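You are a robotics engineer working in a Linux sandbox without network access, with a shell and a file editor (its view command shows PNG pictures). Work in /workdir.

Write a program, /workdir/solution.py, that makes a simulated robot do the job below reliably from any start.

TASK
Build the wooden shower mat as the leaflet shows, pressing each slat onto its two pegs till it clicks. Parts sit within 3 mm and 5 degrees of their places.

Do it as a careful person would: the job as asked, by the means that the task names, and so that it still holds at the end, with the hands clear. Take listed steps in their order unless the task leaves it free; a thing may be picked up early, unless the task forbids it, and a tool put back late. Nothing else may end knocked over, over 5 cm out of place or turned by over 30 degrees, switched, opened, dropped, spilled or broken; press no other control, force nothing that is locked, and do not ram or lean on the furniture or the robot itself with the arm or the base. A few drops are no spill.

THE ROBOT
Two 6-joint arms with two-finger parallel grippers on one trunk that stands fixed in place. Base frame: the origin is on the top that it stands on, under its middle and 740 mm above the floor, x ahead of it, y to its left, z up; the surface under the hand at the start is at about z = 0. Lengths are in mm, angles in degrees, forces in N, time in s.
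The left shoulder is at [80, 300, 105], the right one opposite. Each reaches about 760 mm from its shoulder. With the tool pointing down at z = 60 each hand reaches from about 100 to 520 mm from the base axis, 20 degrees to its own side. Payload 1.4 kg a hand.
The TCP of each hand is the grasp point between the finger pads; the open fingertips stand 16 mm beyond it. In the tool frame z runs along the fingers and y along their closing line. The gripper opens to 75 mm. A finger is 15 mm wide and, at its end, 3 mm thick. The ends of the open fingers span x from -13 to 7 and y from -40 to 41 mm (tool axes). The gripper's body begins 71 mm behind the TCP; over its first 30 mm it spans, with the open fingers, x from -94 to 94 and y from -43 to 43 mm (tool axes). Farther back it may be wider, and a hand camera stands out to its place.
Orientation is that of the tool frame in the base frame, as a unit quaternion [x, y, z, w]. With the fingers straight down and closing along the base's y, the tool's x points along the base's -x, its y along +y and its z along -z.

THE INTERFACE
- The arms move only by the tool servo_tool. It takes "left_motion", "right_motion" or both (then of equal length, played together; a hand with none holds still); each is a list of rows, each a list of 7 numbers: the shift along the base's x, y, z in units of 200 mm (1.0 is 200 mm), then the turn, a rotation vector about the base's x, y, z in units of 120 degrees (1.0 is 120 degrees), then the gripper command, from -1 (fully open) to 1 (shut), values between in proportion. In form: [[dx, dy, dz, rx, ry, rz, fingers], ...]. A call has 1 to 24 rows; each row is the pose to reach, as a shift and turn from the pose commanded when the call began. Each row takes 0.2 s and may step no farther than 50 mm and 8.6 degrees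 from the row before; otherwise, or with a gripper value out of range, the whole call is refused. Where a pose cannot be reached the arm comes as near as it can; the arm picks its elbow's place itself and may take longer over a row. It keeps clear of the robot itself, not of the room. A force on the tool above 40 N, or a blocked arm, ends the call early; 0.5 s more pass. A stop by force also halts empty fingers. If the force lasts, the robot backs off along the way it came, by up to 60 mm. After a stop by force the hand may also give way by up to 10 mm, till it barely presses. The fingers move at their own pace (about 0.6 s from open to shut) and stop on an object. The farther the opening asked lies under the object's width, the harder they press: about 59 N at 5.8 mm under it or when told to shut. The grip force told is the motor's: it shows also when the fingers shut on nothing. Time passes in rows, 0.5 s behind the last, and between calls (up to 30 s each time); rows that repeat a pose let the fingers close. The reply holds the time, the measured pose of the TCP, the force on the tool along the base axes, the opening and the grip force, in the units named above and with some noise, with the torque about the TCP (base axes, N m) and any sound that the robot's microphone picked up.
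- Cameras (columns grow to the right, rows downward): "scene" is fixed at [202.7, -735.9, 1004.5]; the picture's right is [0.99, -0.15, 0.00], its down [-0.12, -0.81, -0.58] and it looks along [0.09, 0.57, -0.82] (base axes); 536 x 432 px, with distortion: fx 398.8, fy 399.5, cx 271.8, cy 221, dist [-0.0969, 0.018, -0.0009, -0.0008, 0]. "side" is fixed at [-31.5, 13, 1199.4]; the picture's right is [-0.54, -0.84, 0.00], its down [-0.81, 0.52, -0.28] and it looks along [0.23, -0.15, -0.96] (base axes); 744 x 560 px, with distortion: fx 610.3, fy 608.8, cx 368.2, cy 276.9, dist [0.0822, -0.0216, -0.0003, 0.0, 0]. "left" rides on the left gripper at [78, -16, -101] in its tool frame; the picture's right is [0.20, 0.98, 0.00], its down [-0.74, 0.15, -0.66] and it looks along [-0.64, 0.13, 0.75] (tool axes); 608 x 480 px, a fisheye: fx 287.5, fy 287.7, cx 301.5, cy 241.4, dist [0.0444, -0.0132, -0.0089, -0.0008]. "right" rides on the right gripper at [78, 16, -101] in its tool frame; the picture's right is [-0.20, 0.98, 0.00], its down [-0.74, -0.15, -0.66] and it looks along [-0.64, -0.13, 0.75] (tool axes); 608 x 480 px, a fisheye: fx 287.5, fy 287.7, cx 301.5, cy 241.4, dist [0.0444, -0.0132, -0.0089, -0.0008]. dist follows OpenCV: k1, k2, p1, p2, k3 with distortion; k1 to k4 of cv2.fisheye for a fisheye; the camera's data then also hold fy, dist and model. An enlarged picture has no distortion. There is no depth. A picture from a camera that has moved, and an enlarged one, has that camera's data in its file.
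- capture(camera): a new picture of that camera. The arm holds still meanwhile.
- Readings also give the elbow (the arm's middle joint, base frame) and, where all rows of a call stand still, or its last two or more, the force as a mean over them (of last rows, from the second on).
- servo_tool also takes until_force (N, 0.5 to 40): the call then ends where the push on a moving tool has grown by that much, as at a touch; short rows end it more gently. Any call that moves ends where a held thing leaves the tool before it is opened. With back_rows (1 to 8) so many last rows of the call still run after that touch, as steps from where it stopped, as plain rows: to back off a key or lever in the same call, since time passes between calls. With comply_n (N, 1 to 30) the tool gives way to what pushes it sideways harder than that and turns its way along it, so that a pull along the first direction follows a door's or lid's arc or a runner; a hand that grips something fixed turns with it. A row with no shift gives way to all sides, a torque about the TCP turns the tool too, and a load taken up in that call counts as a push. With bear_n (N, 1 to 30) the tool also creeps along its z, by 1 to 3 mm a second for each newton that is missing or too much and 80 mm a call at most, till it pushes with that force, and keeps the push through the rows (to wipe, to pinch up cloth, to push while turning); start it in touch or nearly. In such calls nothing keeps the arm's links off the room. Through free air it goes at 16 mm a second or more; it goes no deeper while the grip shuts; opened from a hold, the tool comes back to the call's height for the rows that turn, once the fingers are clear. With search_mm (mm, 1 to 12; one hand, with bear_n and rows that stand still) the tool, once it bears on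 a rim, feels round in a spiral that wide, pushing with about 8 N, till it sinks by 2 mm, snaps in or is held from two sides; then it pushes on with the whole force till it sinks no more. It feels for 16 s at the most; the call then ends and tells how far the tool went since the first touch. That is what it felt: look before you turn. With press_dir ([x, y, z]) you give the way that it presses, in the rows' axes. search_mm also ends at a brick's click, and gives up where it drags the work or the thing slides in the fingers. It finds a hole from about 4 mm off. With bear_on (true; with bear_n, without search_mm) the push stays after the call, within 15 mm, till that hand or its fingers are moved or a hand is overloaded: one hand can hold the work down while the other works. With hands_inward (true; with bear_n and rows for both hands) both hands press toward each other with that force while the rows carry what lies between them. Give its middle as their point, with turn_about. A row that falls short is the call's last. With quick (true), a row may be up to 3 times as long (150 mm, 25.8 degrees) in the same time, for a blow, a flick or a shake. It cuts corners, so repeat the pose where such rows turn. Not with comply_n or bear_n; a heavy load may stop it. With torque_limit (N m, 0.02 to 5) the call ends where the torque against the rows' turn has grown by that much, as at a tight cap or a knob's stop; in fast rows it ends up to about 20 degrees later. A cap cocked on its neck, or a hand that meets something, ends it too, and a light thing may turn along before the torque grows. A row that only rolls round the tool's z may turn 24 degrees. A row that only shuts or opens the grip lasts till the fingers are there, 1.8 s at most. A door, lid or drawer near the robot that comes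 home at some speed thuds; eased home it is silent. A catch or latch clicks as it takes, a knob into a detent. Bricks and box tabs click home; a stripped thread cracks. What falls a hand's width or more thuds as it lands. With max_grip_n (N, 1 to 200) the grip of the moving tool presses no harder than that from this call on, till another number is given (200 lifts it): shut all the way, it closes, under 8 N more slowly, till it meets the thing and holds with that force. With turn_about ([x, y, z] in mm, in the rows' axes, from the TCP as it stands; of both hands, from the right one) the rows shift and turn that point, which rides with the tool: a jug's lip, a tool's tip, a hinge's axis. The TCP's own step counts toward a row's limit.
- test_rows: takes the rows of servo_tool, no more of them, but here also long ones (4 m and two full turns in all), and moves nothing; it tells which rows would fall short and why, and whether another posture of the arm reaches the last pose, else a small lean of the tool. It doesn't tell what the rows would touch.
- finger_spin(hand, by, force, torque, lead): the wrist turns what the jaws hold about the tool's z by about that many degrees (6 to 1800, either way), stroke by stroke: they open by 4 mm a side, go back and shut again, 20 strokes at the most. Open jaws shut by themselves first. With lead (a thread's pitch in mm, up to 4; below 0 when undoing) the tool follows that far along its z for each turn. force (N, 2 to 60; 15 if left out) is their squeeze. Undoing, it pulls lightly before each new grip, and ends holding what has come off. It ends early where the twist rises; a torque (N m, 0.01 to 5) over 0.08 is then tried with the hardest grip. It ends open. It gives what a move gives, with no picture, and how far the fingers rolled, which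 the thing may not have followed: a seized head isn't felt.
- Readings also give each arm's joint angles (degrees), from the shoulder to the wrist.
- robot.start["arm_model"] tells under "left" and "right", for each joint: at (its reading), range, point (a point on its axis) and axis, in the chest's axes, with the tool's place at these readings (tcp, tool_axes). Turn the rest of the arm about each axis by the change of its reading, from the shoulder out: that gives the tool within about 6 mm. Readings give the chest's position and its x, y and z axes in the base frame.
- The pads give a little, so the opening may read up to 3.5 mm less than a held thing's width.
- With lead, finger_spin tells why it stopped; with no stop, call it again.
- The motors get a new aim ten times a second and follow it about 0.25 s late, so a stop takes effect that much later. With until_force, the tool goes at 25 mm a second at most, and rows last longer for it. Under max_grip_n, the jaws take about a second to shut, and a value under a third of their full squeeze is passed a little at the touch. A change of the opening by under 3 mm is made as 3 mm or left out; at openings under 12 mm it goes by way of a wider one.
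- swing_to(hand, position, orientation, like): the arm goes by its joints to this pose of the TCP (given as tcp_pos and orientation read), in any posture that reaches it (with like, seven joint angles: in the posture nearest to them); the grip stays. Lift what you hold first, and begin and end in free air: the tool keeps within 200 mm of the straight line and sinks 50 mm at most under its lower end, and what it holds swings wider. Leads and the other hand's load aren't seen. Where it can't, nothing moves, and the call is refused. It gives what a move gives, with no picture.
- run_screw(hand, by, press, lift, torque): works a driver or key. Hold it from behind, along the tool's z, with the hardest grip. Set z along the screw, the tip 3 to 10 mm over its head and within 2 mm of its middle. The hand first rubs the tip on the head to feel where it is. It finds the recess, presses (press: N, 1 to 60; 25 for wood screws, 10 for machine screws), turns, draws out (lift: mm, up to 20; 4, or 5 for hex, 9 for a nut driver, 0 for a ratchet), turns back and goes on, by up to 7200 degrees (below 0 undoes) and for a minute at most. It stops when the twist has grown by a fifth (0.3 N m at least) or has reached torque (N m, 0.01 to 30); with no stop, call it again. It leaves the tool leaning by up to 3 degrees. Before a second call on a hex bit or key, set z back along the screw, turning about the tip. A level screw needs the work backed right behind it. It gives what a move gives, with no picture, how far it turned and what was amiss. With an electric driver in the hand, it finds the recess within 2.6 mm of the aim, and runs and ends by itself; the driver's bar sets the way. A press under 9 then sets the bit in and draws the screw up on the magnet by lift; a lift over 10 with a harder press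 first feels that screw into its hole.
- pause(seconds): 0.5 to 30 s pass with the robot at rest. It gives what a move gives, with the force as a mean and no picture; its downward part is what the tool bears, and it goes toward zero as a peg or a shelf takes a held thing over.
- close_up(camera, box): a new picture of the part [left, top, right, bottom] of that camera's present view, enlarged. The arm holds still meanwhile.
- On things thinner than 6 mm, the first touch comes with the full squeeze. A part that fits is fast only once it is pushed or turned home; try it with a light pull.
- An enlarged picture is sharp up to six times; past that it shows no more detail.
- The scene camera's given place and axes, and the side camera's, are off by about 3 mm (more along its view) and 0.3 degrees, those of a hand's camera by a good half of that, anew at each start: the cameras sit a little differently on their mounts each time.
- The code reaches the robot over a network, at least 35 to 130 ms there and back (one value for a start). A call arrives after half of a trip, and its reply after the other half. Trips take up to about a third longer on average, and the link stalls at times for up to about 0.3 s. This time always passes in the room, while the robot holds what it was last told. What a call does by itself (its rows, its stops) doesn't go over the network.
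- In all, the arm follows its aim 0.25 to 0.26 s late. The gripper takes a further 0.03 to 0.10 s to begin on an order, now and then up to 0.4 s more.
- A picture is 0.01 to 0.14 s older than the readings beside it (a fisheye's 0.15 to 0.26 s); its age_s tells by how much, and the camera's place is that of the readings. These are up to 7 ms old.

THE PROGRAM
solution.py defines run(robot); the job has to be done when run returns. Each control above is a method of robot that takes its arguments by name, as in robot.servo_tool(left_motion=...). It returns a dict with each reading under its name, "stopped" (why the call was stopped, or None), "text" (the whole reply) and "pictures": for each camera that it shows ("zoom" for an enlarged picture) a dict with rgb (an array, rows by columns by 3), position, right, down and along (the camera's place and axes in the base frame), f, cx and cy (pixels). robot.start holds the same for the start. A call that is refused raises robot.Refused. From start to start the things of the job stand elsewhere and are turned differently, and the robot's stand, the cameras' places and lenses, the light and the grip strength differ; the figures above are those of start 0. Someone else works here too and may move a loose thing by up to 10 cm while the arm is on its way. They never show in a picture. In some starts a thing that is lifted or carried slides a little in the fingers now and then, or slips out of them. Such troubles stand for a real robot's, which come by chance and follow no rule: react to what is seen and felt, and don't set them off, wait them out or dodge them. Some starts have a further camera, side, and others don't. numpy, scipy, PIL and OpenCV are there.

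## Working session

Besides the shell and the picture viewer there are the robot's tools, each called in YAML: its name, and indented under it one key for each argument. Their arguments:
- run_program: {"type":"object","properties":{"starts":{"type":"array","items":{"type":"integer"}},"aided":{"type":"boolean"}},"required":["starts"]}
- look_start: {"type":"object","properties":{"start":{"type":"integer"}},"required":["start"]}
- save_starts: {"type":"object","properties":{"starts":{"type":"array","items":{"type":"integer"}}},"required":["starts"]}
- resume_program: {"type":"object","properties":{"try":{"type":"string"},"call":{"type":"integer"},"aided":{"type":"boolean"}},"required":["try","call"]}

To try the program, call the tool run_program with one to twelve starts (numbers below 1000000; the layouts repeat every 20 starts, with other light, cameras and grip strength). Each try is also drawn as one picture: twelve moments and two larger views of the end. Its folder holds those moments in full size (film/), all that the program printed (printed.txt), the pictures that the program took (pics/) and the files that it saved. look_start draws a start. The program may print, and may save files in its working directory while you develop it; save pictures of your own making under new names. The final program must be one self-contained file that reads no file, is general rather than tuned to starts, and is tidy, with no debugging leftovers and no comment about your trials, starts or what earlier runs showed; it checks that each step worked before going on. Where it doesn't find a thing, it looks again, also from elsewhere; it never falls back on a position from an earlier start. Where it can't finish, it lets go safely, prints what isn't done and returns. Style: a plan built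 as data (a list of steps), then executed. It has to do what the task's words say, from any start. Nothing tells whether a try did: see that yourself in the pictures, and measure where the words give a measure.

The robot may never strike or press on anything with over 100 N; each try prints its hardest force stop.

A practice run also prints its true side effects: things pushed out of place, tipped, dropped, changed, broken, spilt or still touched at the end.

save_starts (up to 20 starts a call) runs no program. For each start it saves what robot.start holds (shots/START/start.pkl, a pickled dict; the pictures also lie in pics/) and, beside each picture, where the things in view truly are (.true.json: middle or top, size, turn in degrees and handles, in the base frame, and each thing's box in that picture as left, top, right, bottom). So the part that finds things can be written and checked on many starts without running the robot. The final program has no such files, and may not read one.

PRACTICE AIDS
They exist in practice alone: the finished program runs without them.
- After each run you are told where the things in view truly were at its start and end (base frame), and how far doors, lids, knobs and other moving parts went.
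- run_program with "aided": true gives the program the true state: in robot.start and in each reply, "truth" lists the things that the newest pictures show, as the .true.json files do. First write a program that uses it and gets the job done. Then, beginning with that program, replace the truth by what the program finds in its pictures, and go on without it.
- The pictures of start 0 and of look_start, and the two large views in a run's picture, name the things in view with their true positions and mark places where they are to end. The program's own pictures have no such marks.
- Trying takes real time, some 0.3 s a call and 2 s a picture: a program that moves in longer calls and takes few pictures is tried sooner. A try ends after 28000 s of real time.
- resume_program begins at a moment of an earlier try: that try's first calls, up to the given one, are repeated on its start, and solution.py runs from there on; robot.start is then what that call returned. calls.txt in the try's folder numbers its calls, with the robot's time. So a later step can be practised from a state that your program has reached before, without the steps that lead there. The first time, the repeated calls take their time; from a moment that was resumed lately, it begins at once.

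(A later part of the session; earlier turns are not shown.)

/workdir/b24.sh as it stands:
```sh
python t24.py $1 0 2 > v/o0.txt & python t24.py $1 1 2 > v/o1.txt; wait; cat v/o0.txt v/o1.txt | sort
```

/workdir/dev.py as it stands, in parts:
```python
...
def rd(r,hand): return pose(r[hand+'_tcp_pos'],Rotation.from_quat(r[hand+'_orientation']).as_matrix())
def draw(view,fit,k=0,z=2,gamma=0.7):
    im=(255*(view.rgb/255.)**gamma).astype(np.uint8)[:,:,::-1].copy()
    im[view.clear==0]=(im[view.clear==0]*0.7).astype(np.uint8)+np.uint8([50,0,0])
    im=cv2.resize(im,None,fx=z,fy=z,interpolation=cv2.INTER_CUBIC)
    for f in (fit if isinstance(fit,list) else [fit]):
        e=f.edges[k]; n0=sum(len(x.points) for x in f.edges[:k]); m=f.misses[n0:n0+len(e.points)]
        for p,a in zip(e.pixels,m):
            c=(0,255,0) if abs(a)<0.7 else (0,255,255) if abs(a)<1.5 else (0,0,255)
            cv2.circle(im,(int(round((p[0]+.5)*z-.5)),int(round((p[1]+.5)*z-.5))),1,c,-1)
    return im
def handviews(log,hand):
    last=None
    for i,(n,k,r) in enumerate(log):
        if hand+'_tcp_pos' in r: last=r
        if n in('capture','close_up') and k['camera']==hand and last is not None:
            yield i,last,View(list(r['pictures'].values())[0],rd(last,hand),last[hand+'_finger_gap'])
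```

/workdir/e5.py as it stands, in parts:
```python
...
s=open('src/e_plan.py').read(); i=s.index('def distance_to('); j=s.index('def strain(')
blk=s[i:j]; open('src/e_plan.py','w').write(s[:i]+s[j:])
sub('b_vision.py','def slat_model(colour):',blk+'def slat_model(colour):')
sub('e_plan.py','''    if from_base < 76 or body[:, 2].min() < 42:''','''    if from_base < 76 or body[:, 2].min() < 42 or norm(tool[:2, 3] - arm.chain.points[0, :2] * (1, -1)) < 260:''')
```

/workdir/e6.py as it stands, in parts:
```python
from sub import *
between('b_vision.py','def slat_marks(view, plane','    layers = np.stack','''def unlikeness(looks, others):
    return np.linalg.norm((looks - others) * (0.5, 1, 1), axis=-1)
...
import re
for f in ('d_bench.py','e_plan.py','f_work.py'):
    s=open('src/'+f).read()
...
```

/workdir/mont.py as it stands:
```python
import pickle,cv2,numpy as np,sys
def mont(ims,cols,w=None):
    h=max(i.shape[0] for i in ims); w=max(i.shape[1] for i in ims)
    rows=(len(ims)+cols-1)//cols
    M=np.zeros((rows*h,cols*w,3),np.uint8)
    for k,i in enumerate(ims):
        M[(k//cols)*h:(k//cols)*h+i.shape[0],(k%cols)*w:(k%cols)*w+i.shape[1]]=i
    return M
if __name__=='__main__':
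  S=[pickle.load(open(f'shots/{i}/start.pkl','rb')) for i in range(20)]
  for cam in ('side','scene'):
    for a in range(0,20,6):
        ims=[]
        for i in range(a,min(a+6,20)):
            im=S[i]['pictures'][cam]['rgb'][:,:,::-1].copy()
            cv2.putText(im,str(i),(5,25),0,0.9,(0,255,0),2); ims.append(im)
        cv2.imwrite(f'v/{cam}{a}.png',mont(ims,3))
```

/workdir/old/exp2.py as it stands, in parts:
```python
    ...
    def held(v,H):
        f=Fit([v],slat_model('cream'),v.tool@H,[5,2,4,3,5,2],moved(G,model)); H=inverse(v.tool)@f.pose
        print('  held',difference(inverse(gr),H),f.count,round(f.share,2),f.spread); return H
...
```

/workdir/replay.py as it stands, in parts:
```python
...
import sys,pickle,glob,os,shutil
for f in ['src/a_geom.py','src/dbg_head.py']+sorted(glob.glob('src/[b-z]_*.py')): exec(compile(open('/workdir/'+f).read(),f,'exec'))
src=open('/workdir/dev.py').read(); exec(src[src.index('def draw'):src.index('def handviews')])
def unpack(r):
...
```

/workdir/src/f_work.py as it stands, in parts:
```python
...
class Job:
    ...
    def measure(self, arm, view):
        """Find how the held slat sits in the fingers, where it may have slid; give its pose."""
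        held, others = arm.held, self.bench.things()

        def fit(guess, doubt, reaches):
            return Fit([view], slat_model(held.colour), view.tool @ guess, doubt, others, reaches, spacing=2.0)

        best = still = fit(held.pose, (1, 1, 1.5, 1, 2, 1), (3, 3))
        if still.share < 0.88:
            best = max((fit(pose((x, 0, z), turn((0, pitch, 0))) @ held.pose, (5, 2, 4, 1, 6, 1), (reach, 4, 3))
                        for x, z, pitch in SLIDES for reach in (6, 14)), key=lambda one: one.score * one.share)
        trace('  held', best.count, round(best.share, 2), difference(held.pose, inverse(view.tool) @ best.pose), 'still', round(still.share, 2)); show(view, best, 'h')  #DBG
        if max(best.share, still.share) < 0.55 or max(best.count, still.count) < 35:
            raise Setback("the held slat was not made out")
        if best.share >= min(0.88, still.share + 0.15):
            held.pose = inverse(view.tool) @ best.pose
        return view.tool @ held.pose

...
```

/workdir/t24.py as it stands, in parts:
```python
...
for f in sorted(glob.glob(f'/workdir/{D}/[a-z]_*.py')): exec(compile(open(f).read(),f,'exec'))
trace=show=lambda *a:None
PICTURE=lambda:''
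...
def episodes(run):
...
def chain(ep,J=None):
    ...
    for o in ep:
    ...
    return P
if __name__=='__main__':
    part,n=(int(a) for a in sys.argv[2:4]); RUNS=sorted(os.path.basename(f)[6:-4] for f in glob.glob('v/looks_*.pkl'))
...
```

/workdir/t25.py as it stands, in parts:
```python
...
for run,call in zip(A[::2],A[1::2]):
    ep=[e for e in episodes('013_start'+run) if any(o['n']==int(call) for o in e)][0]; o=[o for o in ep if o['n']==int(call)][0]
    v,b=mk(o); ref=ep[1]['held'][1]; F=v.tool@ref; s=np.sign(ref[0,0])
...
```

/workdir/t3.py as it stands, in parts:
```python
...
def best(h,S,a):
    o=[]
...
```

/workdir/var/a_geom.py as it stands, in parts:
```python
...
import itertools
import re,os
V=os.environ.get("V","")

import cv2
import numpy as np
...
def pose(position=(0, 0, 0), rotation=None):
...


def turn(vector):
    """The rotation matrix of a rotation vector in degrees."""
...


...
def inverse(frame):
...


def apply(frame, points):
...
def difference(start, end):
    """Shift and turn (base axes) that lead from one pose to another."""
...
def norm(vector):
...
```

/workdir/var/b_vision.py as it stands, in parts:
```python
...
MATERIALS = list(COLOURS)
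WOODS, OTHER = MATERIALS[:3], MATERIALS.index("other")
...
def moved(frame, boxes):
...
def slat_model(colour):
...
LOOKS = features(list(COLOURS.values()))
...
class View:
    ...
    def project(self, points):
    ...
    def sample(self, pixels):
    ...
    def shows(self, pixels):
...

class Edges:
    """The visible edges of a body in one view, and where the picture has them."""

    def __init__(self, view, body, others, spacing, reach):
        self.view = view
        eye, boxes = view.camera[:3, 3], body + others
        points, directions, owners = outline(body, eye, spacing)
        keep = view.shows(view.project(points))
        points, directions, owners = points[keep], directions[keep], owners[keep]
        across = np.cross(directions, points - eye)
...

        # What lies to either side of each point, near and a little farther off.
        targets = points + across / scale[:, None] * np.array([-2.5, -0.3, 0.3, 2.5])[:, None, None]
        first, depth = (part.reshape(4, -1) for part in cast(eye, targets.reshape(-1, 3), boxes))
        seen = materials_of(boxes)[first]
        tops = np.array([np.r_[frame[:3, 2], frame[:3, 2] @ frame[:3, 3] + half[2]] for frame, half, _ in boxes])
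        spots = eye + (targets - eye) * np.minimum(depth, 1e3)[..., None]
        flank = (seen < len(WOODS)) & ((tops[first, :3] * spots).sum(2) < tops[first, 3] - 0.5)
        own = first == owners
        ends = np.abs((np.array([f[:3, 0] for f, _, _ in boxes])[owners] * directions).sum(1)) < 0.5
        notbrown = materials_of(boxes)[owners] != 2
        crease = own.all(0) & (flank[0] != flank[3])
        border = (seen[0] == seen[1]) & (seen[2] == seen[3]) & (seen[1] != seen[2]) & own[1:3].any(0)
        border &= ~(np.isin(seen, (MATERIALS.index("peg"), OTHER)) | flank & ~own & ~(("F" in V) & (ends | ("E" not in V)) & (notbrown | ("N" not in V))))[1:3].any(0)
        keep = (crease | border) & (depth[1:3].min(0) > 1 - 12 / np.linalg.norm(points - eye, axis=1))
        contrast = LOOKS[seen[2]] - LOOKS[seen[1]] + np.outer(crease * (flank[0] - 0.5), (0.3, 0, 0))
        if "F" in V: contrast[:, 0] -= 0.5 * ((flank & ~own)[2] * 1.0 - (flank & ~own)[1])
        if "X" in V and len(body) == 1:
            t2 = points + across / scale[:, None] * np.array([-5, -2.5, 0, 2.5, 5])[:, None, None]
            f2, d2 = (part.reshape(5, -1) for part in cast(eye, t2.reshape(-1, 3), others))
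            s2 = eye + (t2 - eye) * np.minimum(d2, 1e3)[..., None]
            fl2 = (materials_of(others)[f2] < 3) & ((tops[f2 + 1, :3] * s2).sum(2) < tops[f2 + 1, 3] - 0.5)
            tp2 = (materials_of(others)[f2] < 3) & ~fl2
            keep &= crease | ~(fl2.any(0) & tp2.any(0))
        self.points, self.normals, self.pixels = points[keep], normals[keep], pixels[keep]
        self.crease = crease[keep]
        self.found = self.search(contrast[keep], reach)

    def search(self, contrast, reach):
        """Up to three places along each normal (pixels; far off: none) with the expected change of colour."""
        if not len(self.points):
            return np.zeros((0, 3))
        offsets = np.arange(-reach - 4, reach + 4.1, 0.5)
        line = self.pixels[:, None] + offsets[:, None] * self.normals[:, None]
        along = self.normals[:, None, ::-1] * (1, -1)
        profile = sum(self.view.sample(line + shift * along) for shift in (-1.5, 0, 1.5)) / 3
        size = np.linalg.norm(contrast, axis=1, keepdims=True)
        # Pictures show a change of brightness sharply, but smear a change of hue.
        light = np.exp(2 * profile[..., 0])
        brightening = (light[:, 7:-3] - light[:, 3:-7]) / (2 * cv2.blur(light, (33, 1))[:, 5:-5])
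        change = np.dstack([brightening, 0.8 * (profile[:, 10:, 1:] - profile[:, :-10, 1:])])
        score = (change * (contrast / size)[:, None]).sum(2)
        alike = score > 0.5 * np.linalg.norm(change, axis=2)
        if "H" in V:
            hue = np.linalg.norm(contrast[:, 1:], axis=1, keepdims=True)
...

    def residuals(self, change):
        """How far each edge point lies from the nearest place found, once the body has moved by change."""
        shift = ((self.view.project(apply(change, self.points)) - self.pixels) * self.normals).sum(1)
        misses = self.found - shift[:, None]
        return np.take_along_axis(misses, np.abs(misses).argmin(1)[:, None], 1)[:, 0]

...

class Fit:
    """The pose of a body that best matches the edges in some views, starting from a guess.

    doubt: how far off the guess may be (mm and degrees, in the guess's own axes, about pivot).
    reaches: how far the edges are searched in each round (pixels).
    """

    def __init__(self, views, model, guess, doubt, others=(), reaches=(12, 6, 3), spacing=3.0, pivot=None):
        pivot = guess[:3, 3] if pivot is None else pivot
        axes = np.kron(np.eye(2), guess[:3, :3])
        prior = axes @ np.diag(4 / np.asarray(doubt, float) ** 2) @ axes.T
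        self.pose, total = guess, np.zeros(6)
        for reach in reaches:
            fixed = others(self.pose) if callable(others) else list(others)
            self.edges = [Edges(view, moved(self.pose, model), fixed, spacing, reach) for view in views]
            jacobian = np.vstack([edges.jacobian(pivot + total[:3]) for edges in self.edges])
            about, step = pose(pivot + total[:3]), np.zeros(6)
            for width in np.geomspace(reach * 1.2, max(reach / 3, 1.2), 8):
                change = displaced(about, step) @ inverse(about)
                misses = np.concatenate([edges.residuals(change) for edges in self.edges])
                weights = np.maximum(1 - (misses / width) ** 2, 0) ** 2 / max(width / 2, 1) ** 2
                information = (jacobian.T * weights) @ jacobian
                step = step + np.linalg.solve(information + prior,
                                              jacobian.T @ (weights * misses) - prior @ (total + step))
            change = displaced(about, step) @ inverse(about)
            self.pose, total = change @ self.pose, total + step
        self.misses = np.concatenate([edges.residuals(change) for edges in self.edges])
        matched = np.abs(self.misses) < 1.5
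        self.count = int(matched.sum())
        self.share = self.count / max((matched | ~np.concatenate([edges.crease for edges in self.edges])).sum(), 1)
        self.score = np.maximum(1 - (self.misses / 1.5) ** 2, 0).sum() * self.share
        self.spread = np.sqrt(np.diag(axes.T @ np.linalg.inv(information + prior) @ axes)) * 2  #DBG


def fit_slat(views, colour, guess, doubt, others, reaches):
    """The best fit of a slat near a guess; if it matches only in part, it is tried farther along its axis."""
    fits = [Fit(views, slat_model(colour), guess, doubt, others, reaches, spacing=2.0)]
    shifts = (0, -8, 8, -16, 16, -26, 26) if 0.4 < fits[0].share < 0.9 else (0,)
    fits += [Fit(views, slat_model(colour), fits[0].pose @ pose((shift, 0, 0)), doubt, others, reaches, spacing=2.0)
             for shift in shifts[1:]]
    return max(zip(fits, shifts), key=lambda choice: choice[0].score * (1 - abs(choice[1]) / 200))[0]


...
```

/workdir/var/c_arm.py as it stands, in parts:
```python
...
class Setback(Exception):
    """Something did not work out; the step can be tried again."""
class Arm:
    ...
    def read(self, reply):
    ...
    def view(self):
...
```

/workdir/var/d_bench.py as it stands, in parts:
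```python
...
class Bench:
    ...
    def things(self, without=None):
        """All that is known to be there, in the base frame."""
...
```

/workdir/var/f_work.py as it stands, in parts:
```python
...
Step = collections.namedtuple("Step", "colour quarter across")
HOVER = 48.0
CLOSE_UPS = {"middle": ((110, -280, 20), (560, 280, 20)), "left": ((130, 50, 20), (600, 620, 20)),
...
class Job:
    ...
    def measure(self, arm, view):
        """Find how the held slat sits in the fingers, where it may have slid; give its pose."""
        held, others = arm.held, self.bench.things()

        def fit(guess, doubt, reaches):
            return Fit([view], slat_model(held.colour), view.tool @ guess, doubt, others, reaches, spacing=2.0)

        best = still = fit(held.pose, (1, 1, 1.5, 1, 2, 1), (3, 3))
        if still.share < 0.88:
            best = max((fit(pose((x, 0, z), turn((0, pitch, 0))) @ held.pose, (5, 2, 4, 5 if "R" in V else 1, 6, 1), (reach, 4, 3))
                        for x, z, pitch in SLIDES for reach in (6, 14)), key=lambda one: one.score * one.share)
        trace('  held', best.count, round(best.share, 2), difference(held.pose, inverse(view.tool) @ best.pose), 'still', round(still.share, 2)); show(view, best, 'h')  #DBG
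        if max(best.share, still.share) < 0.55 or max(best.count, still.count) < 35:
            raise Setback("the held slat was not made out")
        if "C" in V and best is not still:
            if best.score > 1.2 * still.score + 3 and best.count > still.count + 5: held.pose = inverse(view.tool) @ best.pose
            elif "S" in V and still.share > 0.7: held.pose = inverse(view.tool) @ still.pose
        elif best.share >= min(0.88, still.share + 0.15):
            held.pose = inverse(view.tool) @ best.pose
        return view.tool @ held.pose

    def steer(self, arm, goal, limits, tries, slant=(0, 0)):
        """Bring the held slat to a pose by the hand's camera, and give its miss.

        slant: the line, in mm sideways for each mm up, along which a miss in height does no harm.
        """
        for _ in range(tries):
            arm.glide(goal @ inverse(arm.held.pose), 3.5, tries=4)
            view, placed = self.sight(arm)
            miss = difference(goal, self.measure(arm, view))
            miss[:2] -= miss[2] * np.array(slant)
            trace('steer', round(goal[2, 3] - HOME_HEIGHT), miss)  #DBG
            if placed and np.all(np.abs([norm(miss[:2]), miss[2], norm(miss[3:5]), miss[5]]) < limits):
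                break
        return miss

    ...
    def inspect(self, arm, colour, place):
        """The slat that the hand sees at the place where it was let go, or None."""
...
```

View /workdir/v/a.png

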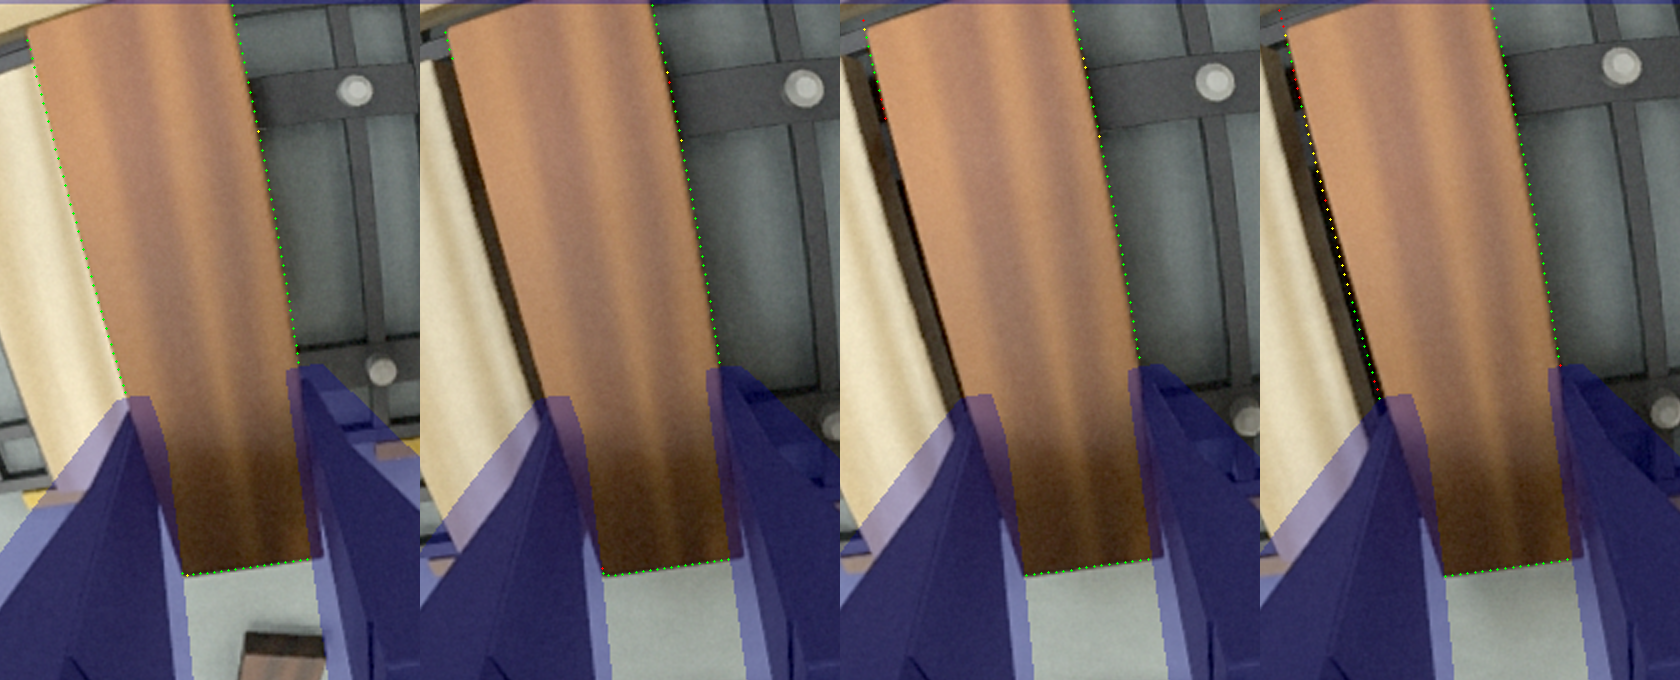

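```bash
cd /workdir; rm -rf var; cp -r src var; python - <<'E'
def sub(f,a,b):
    f='/workdir/var/'+f; s=open(f).read(); assert s.count(a)==1,(f,a,s.count(a)); open(f,'w').write(s.replace(a,b))
sub('a_geom.py','import re\n','import re,os\nV=os.environ.get("V","")\nTH=float(os.environ.get("TH","0.08"))\n')
sub('b_vision.py','''class Fit:
''','''class Rim(Edges):
    """The edges of a near slat's top, which the picture has at the first sharp change from within."""

    def __init__(self, view, body, others, spacing, reach):
        self.view, (frame, half, _) = view, body[0]
        points, outward = [], []
        for axis, sign in itertools.product((0, 1), (-1, 1)):
            for place in np.arange(3 - half[1 - axis], half[1 - axis] - 2, spacing):
                points.append((*np.roll((sign * half[axis], place), axis), half[2]))
                outward.append(sign * frame[:3, axis])
        points, outward = apply(frame, points), np.array(outward)
        pixels = view.project(points)
        normals = (view.project(points + 0.1 * np.cross(outward, frame[:3, 2])) - pixels)[:, ::-1] * (1, -1)
        normals *= np.sign(((view.project(points + 0.1 * outward) - pixels) * normals).sum(1, keepdims=True))
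        normals /= np.linalg.norm(normals, axis=1, keepdims=True)
        keep = view.shows(pixels + 2 * normals) & view.shows(pixels - 2 * normals)
        self.points, self.normals, self.pixels = points[keep], normals[keep], pixels[keep]
        self.crease = np.zeros(keep.sum(), bool)
        offsets = np.arange(-reach - 12, reach + 4.1, 0.5)
        line = self.pixels[:, None] + offsets[:, None] * self.normals[:, None]
        along = self.normals[:, None, ::-1] * (1, -1)
        profile = sum(self.view.sample(line + shift * along) for shift in (-3, -1.5, 0, 1.5, 3)) / 5
        light = np.exp(2 * profile[..., 0])
        brightening = (light[:, 7:-3] - light[:, 3:-7]) / (2 * cv2.blur(light, (33, 1))[:, 5:-5])
        change = np.dstack([brightening, (0.4 if "L" in V else 0.8) * (profile[:, 10:, 1:] - profile[:, :-10, 1:])])
        score = np.where(self.view.shows(line[:, 5:-5]), np.linalg.norm(change, axis=2), 0).astype(np.float32)
        left, middle, right = score[:, :-2], score[:, 1:-1], score[:, 2:]
        peak = (middle > left) & (middle >= cv2.dilate(score, np.ones((1, 13 if "W" in V else 9)))[:, 1:-1]) & (left != 0) & (right != 0) & (middle > TH)
        place = offsets[6:-6] + 0.25 * (left - right) / np.minimum(left - 2 * middle + right, -1e-9)
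        self.found = np.where(peak, place, 1e3).min(1, keepdims=True)


class Fit:
''')
sub('b_vision.py','spacing=3.0, pivot=None):','spacing=3.0, pivot=None, kind=Edges):')
sub('b_vision.py','self.edges = [Edges(view','self.edges = [kind(view')
sub('f_work.py','doubt, others, reaches, spacing=2.0)\n\n        best = still','doubt, others, reaches, spacing=2.0, kind=Rim)\n\n        best = still')
sub('f_work.py','''        if best.share >= min(0.88, still.share + 0.15):
''','''        STAT.append((held.colour, still.share, best.share))
        if best is not still and best.score < 1.3 * still.score + 3: best = still
        if best.share > 0.55:
''')
sub('f_work.py','(5, 2, 4, 1, 6, 1)','(5, 2, 4, 5, 6, 1)')
sub('f_work.py','HOVER = 48.0','HOVER = 48.0; STAT = []')
E
cat >> t24.py <<'E'
    if 'STAT' in globals(): print('shares',*[f"{c[0]} {np.percentile([s[1] for s in STAT if s[0]==c],(5,25,50)).round(2).tolist()}" for c in WOODS])
E
for v in "x 0.08" "x 0.05" "W 0.08" "L 0.06"; do set -- $v; echo "== $v"; V=$1 TH=$2 bash b24.sh var | cut -c1-170 | grep -v -E '^(20 cre 98|22 cre|32 cre|38 ora 272|20 ora 514|32 bro 383|32 ora 258|38 ora 301|20 ora 547)'; done
```

```text
== x 0.08
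20 ora 168:2,-3,2 170:1,-2,3 174:1,-2,3 179:1,-3,4 184:1,-3,4 189:1,-3,3 191:1,-2,3 197:1,-2,3 202:1,-1,3 207:0,-1,3 209:0,-1,3 215:0,-1,3 220:0,-1,3 222:0,-1,3 
22 bro 367:1,0,1 370:1,0,0 377:1,0,1 379:1,0,1 382:1,0,1 385:1,0,1 387:0,0,0 final [-0.  -0.7  2.3]
22 ora 211:-0,1,-0 213:0,1,0 219:0,0,0 223:-0,0,0 225:0,0,0 final [-1.9  0.3  1.7]
29 bro 397:-2,-1,1 400:-1,-0,1 405:-1,-0,1 409:-0,-0,0 411:0,0,0 final [-0.9  0.7  1.8]
29 cre 36:0,0,1 38:0,-0,1 45:-0,0,0 47:0,0,0 51:0,-0,0 53:0,0,0 final [4.5 0.9 2.1]
29 ora 205:-0,1,0 208:0,0,0 213:0,0,1 215:0,0,0 final [-2.3 -0.3  4.9]
29 ora 239:-3,2,1 242:-0,1,1 249:-0,1,1 253:0,0,1 255:0,0,0 261:0,1,0 266:-0,1,0 269:-0,1,0 271:0,0,0 final [-1.6  0.3  2.5]
dev rms [0.61, 0.27, 0.39, 0.12, 0.4, 0.11] median [0.19, 0.15, 0.17, 0.05, 0.19, 0.04] final rms [0.77, 0.4, 2.19, 1.62, 1.43, 0.27] 30
dev rms [0.85, 0.23, 0.76, 0.95, 1.23, 0.56] median [0.11, 0.1, 0.25, 0.07, 0.21, 0.06] final rms [1.24, 0.37, 1.98, 1.23, 1.61, 0.32] 31
shares c [0.43, 0.78, 0.86] o [0.8, 0.87, 0.92] b [0.67, 0.76, 0.9]
shares c [0.52, 0.82, 0.92] o [0.79, 0.86, 0.93] b [0.7, 0.82, 0.91]
== x 0.05
20 bro 595:0,0,0 597:0,0,0! 603:0,0,0! 608:0,0,0! 610:0,0,0! final [ 1.5 -0.1 -1.2]
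20 bro 706:0,0,0 709:0,0,0! 716:0,0,0! 718:0,0,0! 720:0,0,0! final [ 1.3 -1.  -1.6]
20 ora 168:2,-3,1 170:2,-2,2 174:2,-2,2 179:2,-3,3 184:2,-3,3 189:2,-3,3 191:1,-2,3 197:1,-1,2 202:0,-1,3 207:0,-1,3 209:0,-1,3 215:0,-1,3 220:0,-1,3 222:0,-1,3 
20 ora 440:-9,1,0 442:-10,1,0 447:-10,1,0 452:-10,2,0 457:-10,2,0 460:-9,2,0 462:0,0,0 final [-9.3  0.3  1.2]
22 bro 329:0,0,0! 331:0,0,0! 337:0,0,0! 341:0,0,0! 345:0,0,0! 347:0,0,0! final [ 0.5 -0.1  1.5]
22 bro 367:1,-0,1 370:1,1,0 377:1,0,1 379:0,0,1 382:1,-0,1 385:1,0,1 387:0,0,0 final [-0.1 -0.6  2. ]
22 ora 211:-0,1,-0 213:0,1,0 219:0,0,0 223:-0,0,0 225:0,0,0 final [-1.9  0.3  1.7]
22 ora 291:-1,0,-0 293:-0,-1,-0 300:0,0,0 304:0,0,0 306:0,0,0! 308:0,0,0! final [0.4 0.3 0.9]
29 bro 325:0,0,0 327:0,0,0 330:0,-0,0 332:0,0,0 final [ 7.2 -0.2 -6.4]
29 bro 397:-2,-1,1 400:-1,-0,1 405:-1,-0,1 409:-0,-0,0 411:0,0,0 final [-0.9  0.7  1.8]
29 ora 205:-5,3,1 208:-5,2,2 213:-5,3,2 215:0,0,0 final [-7.2  0.2  6.7]
29 ora 239:-1,-8,8 242:1,-2,3 249:0,-2,3 253:0,-1,2 255:0,-1,1 261:0,-0,1 266:0,-0,1 269:0,-0,1 271:0,0,0 final [ 2.3 -0.1 -6.3]
32 bro 320:0,-0,1 322:0,-0,1 329:0,-0,1 331:0,0,0 final [-3.8 -0.3 -5. ]
32 bro 349:-1,-0,2 352:-1,1,2 358:-0,1,2 360:-1,0,1 362:0,0,0 final [-1.6 -0.9 -2.3]
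38 bro 338:0,-1,1 340:0,-1,1 347:-0,-1,1 352:-0,-0,0 354:0,0,0 final [ 3.4 -0.  -7.5]
38 bro 449:-2,-15,5! 451:-2,-15,5 458:-2,-15,5! 461:-2,-15,5 464:-2,-15,5! 468:0,-11,-2 470:0,-11,-2! 473:0,0,0 475:0,0,0! final [  6.1  -0.7 -11.8]
38 cre 132:3,-13,12 134:0,-1,1 141:0,-0,1 146:0,0,-0 148:0,0,0 final [  2.3   0.5 -16.8]
38 cre 66:1,-0,-0 68:0,-0,0 73:0,-0,0 75:0,0,0 77:0,0,0 final [ 3.9 -0.6 -2.4]
38 cre 98:-1,0,0 101:-1,2,-1 106:-1,2,-1 108:0,0,0 final [ 0.1 -0.2  2.3]
dev rms [1.06, 0.29, 1.33, 0.28, 1.5, 0.13] median [0.18, 0.15, 0.16, 0.05, 0.19, 0.03] final rms [1.9, 0.46, 4.16, 1.89, 3.62, 0.39] 30
dev rms [2.07, 0.35, 2.74, 0.9, 1.44, 0.52] median [0.11, 0.08, 0.24, 0.08, 0.22, 0.06] final rms [2.68, 0.54, 3.62, 1.46, 2.1, 0.44] 31
shares c [0.42, 0.67, 0.76] o [0.56, 0.63, 0.7] b [0.41, 0.53, 0.63]
shares c [0.52, 0.78, 0.85] o [0.52, 0.72, 0.79] b [0.53, 0.69, 0.78]
== W 0.08
20 cre 134:1,-4,4 137:0,0,0 141:0,1,0 143:-0,0,0 145:0,0,0 final [ 0.2  0.2 -3.4]
20 cre 68:-2,1,1 70:0,0,0 76:-0,0,0 78:0,0,0 final [1.1 0.3 0.9]
20 ora 168:1,-2,2 170:1,-2,3 174:1,-2,3 179:1,-3,4 184:1,-3,4 189:1,-3,4 191:1,-2,3 197:1,-2,3 202:0,-1,3 207:0,-1,3 209:0,-1,3 215:0,-1,3 220:0,-1,3 222:0,-1,3 
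22 bro 367:1,0,1 370:1,1,0 377:1,0,1 379:0,0,1 382:1,0,1 385:1,0,1 387:0,0,0 final [-0.1 -0.6  2.3]
22 ora 211:-0,1,-0 213:0,1,0 219:0,0,0 223:-0,0,0 225:0,0,0 final [-1.8  0.3  1.7]
29 bro 397:-2,-1,1 400:-1,-0,1 405:-1,-0,1 409:-0,-0,0 411:0,0,0 final [-0.9  0.7  1.8]
29 cre 110:1,-4,4 112:0,-0,0 116:-0,0,0 118:0,0,0 120:0,0,0 final [-0.4  0.2 -3.4]
29 cre 36:0,0,1 38:0,-0,1 45:-0,0,0 47:0,0,0 51:-0,-0,0 53:0,0,0 final [4.6 0.9 2.1]
29 ora 205:-0,0,-0 208:0,-0,0 213:0,0,0 215:0,0,0 final [-2.1 -0.8  3.6]
29 ora 239:-3,2,1 242:-0,1,1 249:-0,1,1 253:0,1,1 255:-0,1,-0 261:0,1,0 266:-0,1,-0 269:-0,1,0 271:0,0,0 final [-1.7  0.2  2.6]
38 bro 376:-0,1,-0 378:-1,2,-1 383:-0,1,1 386:0,0,0 388:0,0,0 393:0,1,1 395:0,0,0 final [-0.7 -0.4  5.4]
dev rms [0.46, 0.25, 0.72, 0.86, 1.24, 0.53] median [0.11, 0.1, 0.25, 0.06, 0.2, 0.06] final rms [1.46, 0.37, 2.07, 1.18, 1.76, 0.29] 31
dev rms [0.63, 0.27, 0.37, 0.12, 0.41, 0.12] median [0.21, 0.15, 0.17, 0.05, 0.22, 0.05] final rms [0.79, 0.41, 2.23, 1.38, 1.44, 0.26] 30
shares c [0.4, 0.76, 0.87] o [0.77, 0.87, 0.92] b [0.65, 0.76, 0.92]
shares c [0.59, 0.81, 0.92] o [0.83, 0.9, 0.94] b [0.73, 0.83, 0.91]
== L 0.06
20 ora 168:2,-2,2 170:2,-2,3 174:1,-2,3 179:1,-2,3 184:2,-2,3 189:1,-3,3 191:1,-2,3 197:1,-1,2 202:1,-1,2 207:1,-1,2 209:0,-1,2 215:1,-1,2 220:1,-0,2 222:1,-0,2 
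22 bro 367:1,-1,1 370:1,-1,-0 377:1,-1,0 379:1,-1,0 382:1,-1,1 385:1,-0,1 387:0,0,0 final [-0.6 -0.7  1.1]
29 bro 438:-7,5,2 440:0,1,0 447:-0,1,-0 451:0,0,0 453:0,0,0 final [-7.1  0.5  2.7]
29 cre 36:1,0,1 38:0,-0,1 45:-0,0,0 47:0,0,0 51:-0,-0,0 53:0,0,0 final [4.3 0.9 1.8]
29 ora 205:-2,2,-0 208:-2,2,0 213:0,0,0 215:0,0,0 final [-2.2 -0.3  4.7]
38 cre 98:-1,0,0 101:-1,2,-1 106:-1,2,-1 108:0,0,0 final [ 0.1 -0.1  2.1]
dev rms [0.37, 0.24, 0.62, 1.41, 0.92, 0.72] median [0.13, 0.12, 0.19, 0.07, 0.18, 0.07] final rms [1.76, 0.49, 1.59, 1.22, 1.25, 0.27] 31
dev rms [0.6, 0.22, 0.59, 0.1, 0.34, 0.09] median [0.21, 0.11, 0.19, 0.03, 0.1, 0.04] final rms [1.48, 0.38, 1.78, 1.58, 0.91, 0.32] 30
shares c [0.45, 0.85, 0.91] o [0.84, 0.96, 0.98] b [0.79, 0.9, 0.93]
shares c [0.78, 0.9, 0.96] o [0.82, 0.89, 0.99] b [0.74, 0.84, 0.93]
```

```bash
cd /workdir; cat > t26.py <<'E'
"""draw held fits: python t26.py SRC run call ..."""
import sys; A=sys.argv[2:]; exec(open('t24.py').read().split('if __name__')[0])
src=open('/workdir/dev.py').read(); exec(src[src.index('def draw'):src.index('def handviews')])
ims=[]
for run,call in zip(A[::2],A[1::2]):
    run=run if '_' in run else '013_start'+run
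    ep=[e for e in episodes(run) if any(o['n']==int(call) for o in e)][0]; ep=[o for o in ep if o['n']<=int(call)]; L=[]
    show=lambda v,f,t:L.append((v,f)); chain(ep); v,f=L[-1]
    im=draw(v,f,z=3); ims.append(cv2.resize(im[:1000,560:1240],None,fx=.75,fy=.75,interpolation=cv2.INTER_AREA))
from mont import mont
cv2.imwrite('v/a.png',mont(ims,4))
E
V=L TH=0.06 python t26.py var 29 36 29 438 29 440 29 213
```

```text
(no output)
```

View /workdir/v/a.png

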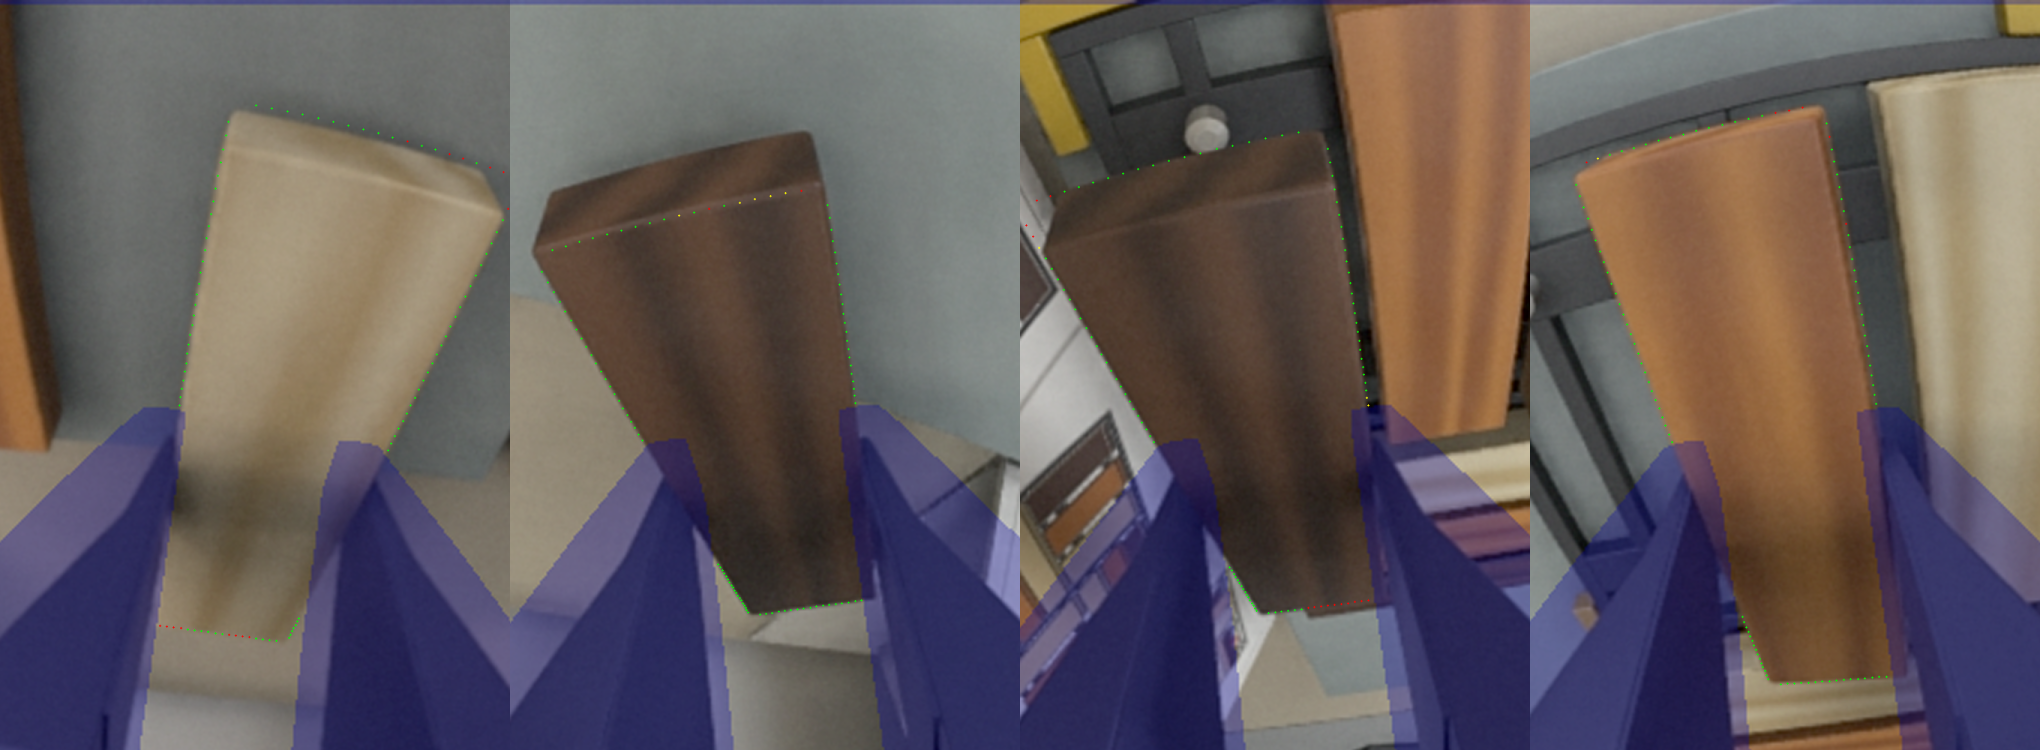

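```bash
cd /workdir; python - <<'E'
from sub import sub, between
import inspect; print(inspect.getsource(between))
s=open('src/b_vision.py').read()
a=s.index('        own = first == owners\n'); z=s.index('    def residuals(self, change):')
new='''        own = first == owners
        crease = own.all(0) & (flank[0] != flank[3])
        keep = (crease | self.borders(seen, own, flank)) & (depth[1:3].min(0) > 1 - 12 / np.linalg.norm(points - eye, axis=1))
        self.points, self.normals, self.pixels, self.crease = points[keep], normals[keep], pixels[keep], crease[keep]
        self.found = self.search(seen[:, keep], own[:, keep], flank[:, keep], reach) if keep.any() else np.zeros((0, 3))

    @staticmethod
    def borders(seen, own, flank):
        """Which points lie between two plain surfaces that look unlike."""
        plain = ~(np.isin(seen, (MATERIALS.index("peg"), OTHER)) | flank & ~own)[1:3].any(0)
        return plain & (seen[0] == seen[1]) & (seen[2] == seen[3]) & (seen[1] != seen[2]) & own[1:3].any(0)

    def changes(self, low, high, shifts):
        """Offsets along the normals (pixels), and how the look changes there, as a mean over shifts along the edge."""
        offsets = np.arange(low - 4, high + 4.1, 0.5)
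        line = self.pixels[:, None] + offsets[:, None] * self.normals[:, None]
        along = self.normals[:, None, ::-1] * (1, -1)
        profile = np.mean([self.view.sample(line + shift * along) for shift in shifts], axis=0)
        # Pictures show a change of brightness sharply, but smear a change of hue.
        light = np.exp(2 * profile[..., 0])
        brightening = (light[:, 7:-3] - light[:, 3:-7]) / (2 * cv2.blur(light, (33, 1))[:, 5:-5])
        change = np.dstack([brightening, 0.8 * (profile[:, 10:, 1:] - profile[:, :-10, 1:])])
        return offsets[5:-5], change * self.view.shows(line[:, 5:-5])[..., None]

    def search(self, seen, own, flank, reach):
        """Up to three places along each normal (pixels; far off: none) with the expected change of colour."""
        contrast = LOOKS[seen[2]] - LOOKS[seen[1]] + np.outer(self.crease * (flank[0] - 0.5), (0.3, 0, 0))
        size = np.linalg.norm(contrast, axis=1, keepdims=True)
        offsets, change = self.changes(-reach, reach, (-1.5, 0, 1.5))
        score = (change * (contrast / size)[:, None]).sum(2)
        alike = (score > 0.5 * np.linalg.norm(change, axis=2)) & (score > np.maximum(0.15 * size, 0.025))
        strength, place = summits(score, alike, offsets)
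        strength[strength < 0.4 * strength.max(1, keepdims=True)] = 0
        return strongest(strength, place)

'''
s=s[:a]+new+s[z:]
s=s.replace('''class Edges:
''','''def summits(score, allowed, offsets):
    """The heights of the allowed local maxima in each row of a score (0 elsewhere), and their exact offsets."""
    left, middle, right = score[:, :-2], score[:, 1:-1], score[:, 2:]
    peak = (middle > left) & (middle >= right) & allowed[:, 1:-1] & (left != 0) & (right != 0)
    return peak * middle, offsets[1:-1] + 0.25 * (left - right) / np.minimum(left - 2 * middle + right, -1e-9)


def strongest(strength, place):
    best = np.argsort(-strength, axis=1)[:, :3]
    return np.where(np.take_along_axis(strength, best, 1) > 0, np.take_along_axis(place, best, 1), 1e3)


class Edges:
''')
s=s.replace('''class Fit:
''','''class Rim(Edges):
    """The edges of a slat close to the camera, before any background: its top ends at the first sharp change."""

    @staticmethod
    def borders(seen, own, flank):
        return own[1] != own[2]

    def search(self, seen, own, flank, reach):
        inward = own[2] & ~own[1]
        self.normals[inward] *= -1
        offsets, change = self.changes(-reach - 8, reach, (-3, -1.5, 0, 1.5, 3))
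        score = np.linalg.norm(change * (1, 0.5, 0.5), axis=2)
        strength, place = summits(score, (score > 0.06) & (score == cv2.dilate(score, np.ones((1, 9)))), offsets)
        on_top = ~(flank.any(0) | self.crease)[:, None]
        return strongest(strength * np.where(on_top, np.cumsum(strength > 0, axis=1) == 1, place > -reach), place)


class Fit:
''')
s=s.replace('spacing=3.0, pivot=None):','spacing=3.0, pivot=None, kind=Edges):')
s=s.replace('''            fixed = others(self.pose) if callable(others) else list(others)
            self.edges = [Edges(view, moved(self.pose, model), fixed, spacing, reach) for view in views]''','''            self.edges = [kind(view, moved(self.pose, model), list(others), spacing, reach) for view in views]''')
open('src/b_vision.py','w').write(s)
s=open('src/f_work.py').read()
a=s.index('        held, others = arm.held, self.bench.things()\n'); z=s.index('    def steer(self')
s=s[:a]+'''        held = arm.held

        def fit(guess, doubt, reaches):
            return Fit([view], slat_model(held.colour), view.tool @ guess, doubt, (), reaches, spacing=2.0, kind=Rim)

        best = still = fit(held.pose, (1, 1, 1.5, 1, 2, 1), (3, 3))
        if still.share < 0.88:
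            slid = max((fit(pose((x, 0, z), turn((0, pitch, 0))) @ held.pose, (5, 2, 4, 5, 6, 1), (reach, 4, 3))
                        for x, z, pitch in SLIDES for reach in (6, 14)), key=lambda one: one.score)
            best = slid if slid.score > 1.3 * still.score + 3 else still
        trace('  held', best.count, round(best.share, 2), difference(held.pose, inverse(view.tool) @ best.pose), 'still', round(still.share, 2)); show(view, best, 'h')  #DBG
        if best.share < 0.4 or best.count < 35:
            raise Setback("the held slat was not made out")
        if best.share > 0.55:
            held.pose = inverse(view.tool) @ best.pose
        return view.tool @ held.pose

'''+s[z:]
open('src/f_work.py','w').write(s)
E
grep -n 'callable\|others(' src/[a-z]_*.py; python - <<'E'
s=open('/workdir/t24.py').read()
s=s.replace("    if 'STAT' in globals(): print","    print").replace("trace=show=lambda *a:None","STAT=[]; trace=lambda *a:None\ndef show(v,f,t): STAT.append((sys._getframe(1).f_locals['held'].colour,f.share,f.count))")
open('/workdir/t24.py','w').write(s)
E
bash b24.sh src | cut -c1-170
```

```text
def between(f,a,z,b):
    f='/workdir/src/'+f; s=open(f).read(); assert s.count(a)==1,(f,a,s.count(a)); i=s.index(a); j=s.index(z,i+1); open(f,'w').write(s[:i]+b+s[j:])

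20 ora 168:1,-2,2 170:2,-2,3 174:1,-2,3 179:1,-2,3 184:2,-2,3 189:1,-3,3 191:1,-2,3 197:1,-1,2 202:1,-1,2 207:1,-1,2 209:1,-1,2 215:1,-1,2 220:1,-0,2 222:1,-0,2 
20 ora 514:-0,-5,9 517:0,0,-0 524:0,1,0 526:0,0,0 final [-0.5  0.2  1.1]
22 bro 367:1,-1,0 370:1,-1,0 377:1,-1,0 379:1,-1,0 382:1,-1,1 385:1,-0,1 387:0,0,0 final [-0.5 -0.7  1. ]
22 cre 110:-1,-4,2 112:0,-5,2 117:0,0,0 120:0,-0,0 122:0,0,0 final [0.  0.1 0.4]
32 bro 383:-1,-5,3 385:-0,-2,2 389:-0,-0,1 392:-0,0,1 393:-0,0,1 394:-0,0,1 396:0,0,0 final [2.  1.6 1.3]
32 cre 142:0,-3,-0 145:0,-1,-0 152:-0,0,0 154:0,0,0 final [0.1 0.3 1. ]
32 ora 258:-2,0,0 262:-0,1,-0 265:0,1,-0 268:0,1,-0 270:0,0,0 final [-0.2 -0.1  0.6]
38 bro 338:0,0,-0 340:0,0,0 347:-0,0,0 352:-0,-0,0 354:0,0,0 final [3.1 0.2 0.2]
dev rms [0.38, 0.24, 0.57, 1.56, 0.93, 0.74] median [0.16, 0.11, 0.19, 0.09, 0.21, 0.05] final rms [0.57, 0.5, 1.4, 1.47, 1.05, 0.2] 31
dev rms [0.6, 0.24, 0.57, 0.16, 0.33, 0.09] median [0.18, 0.12, 0.2, 0.04, 0.13, 0.03] final rms [0.74, 0.41, 1.54, 1.51, 0.93, 0.24] 30
shares c [0.86, 0.92, 0.98] o [0.89, 0.96, 0.98] b [0.83, 0.92, 0.96]
shares c [0.87, 0.92, 0.96] o [0.92, 0.97, 0.99] b [0.79, 0.91, 0.94]
```

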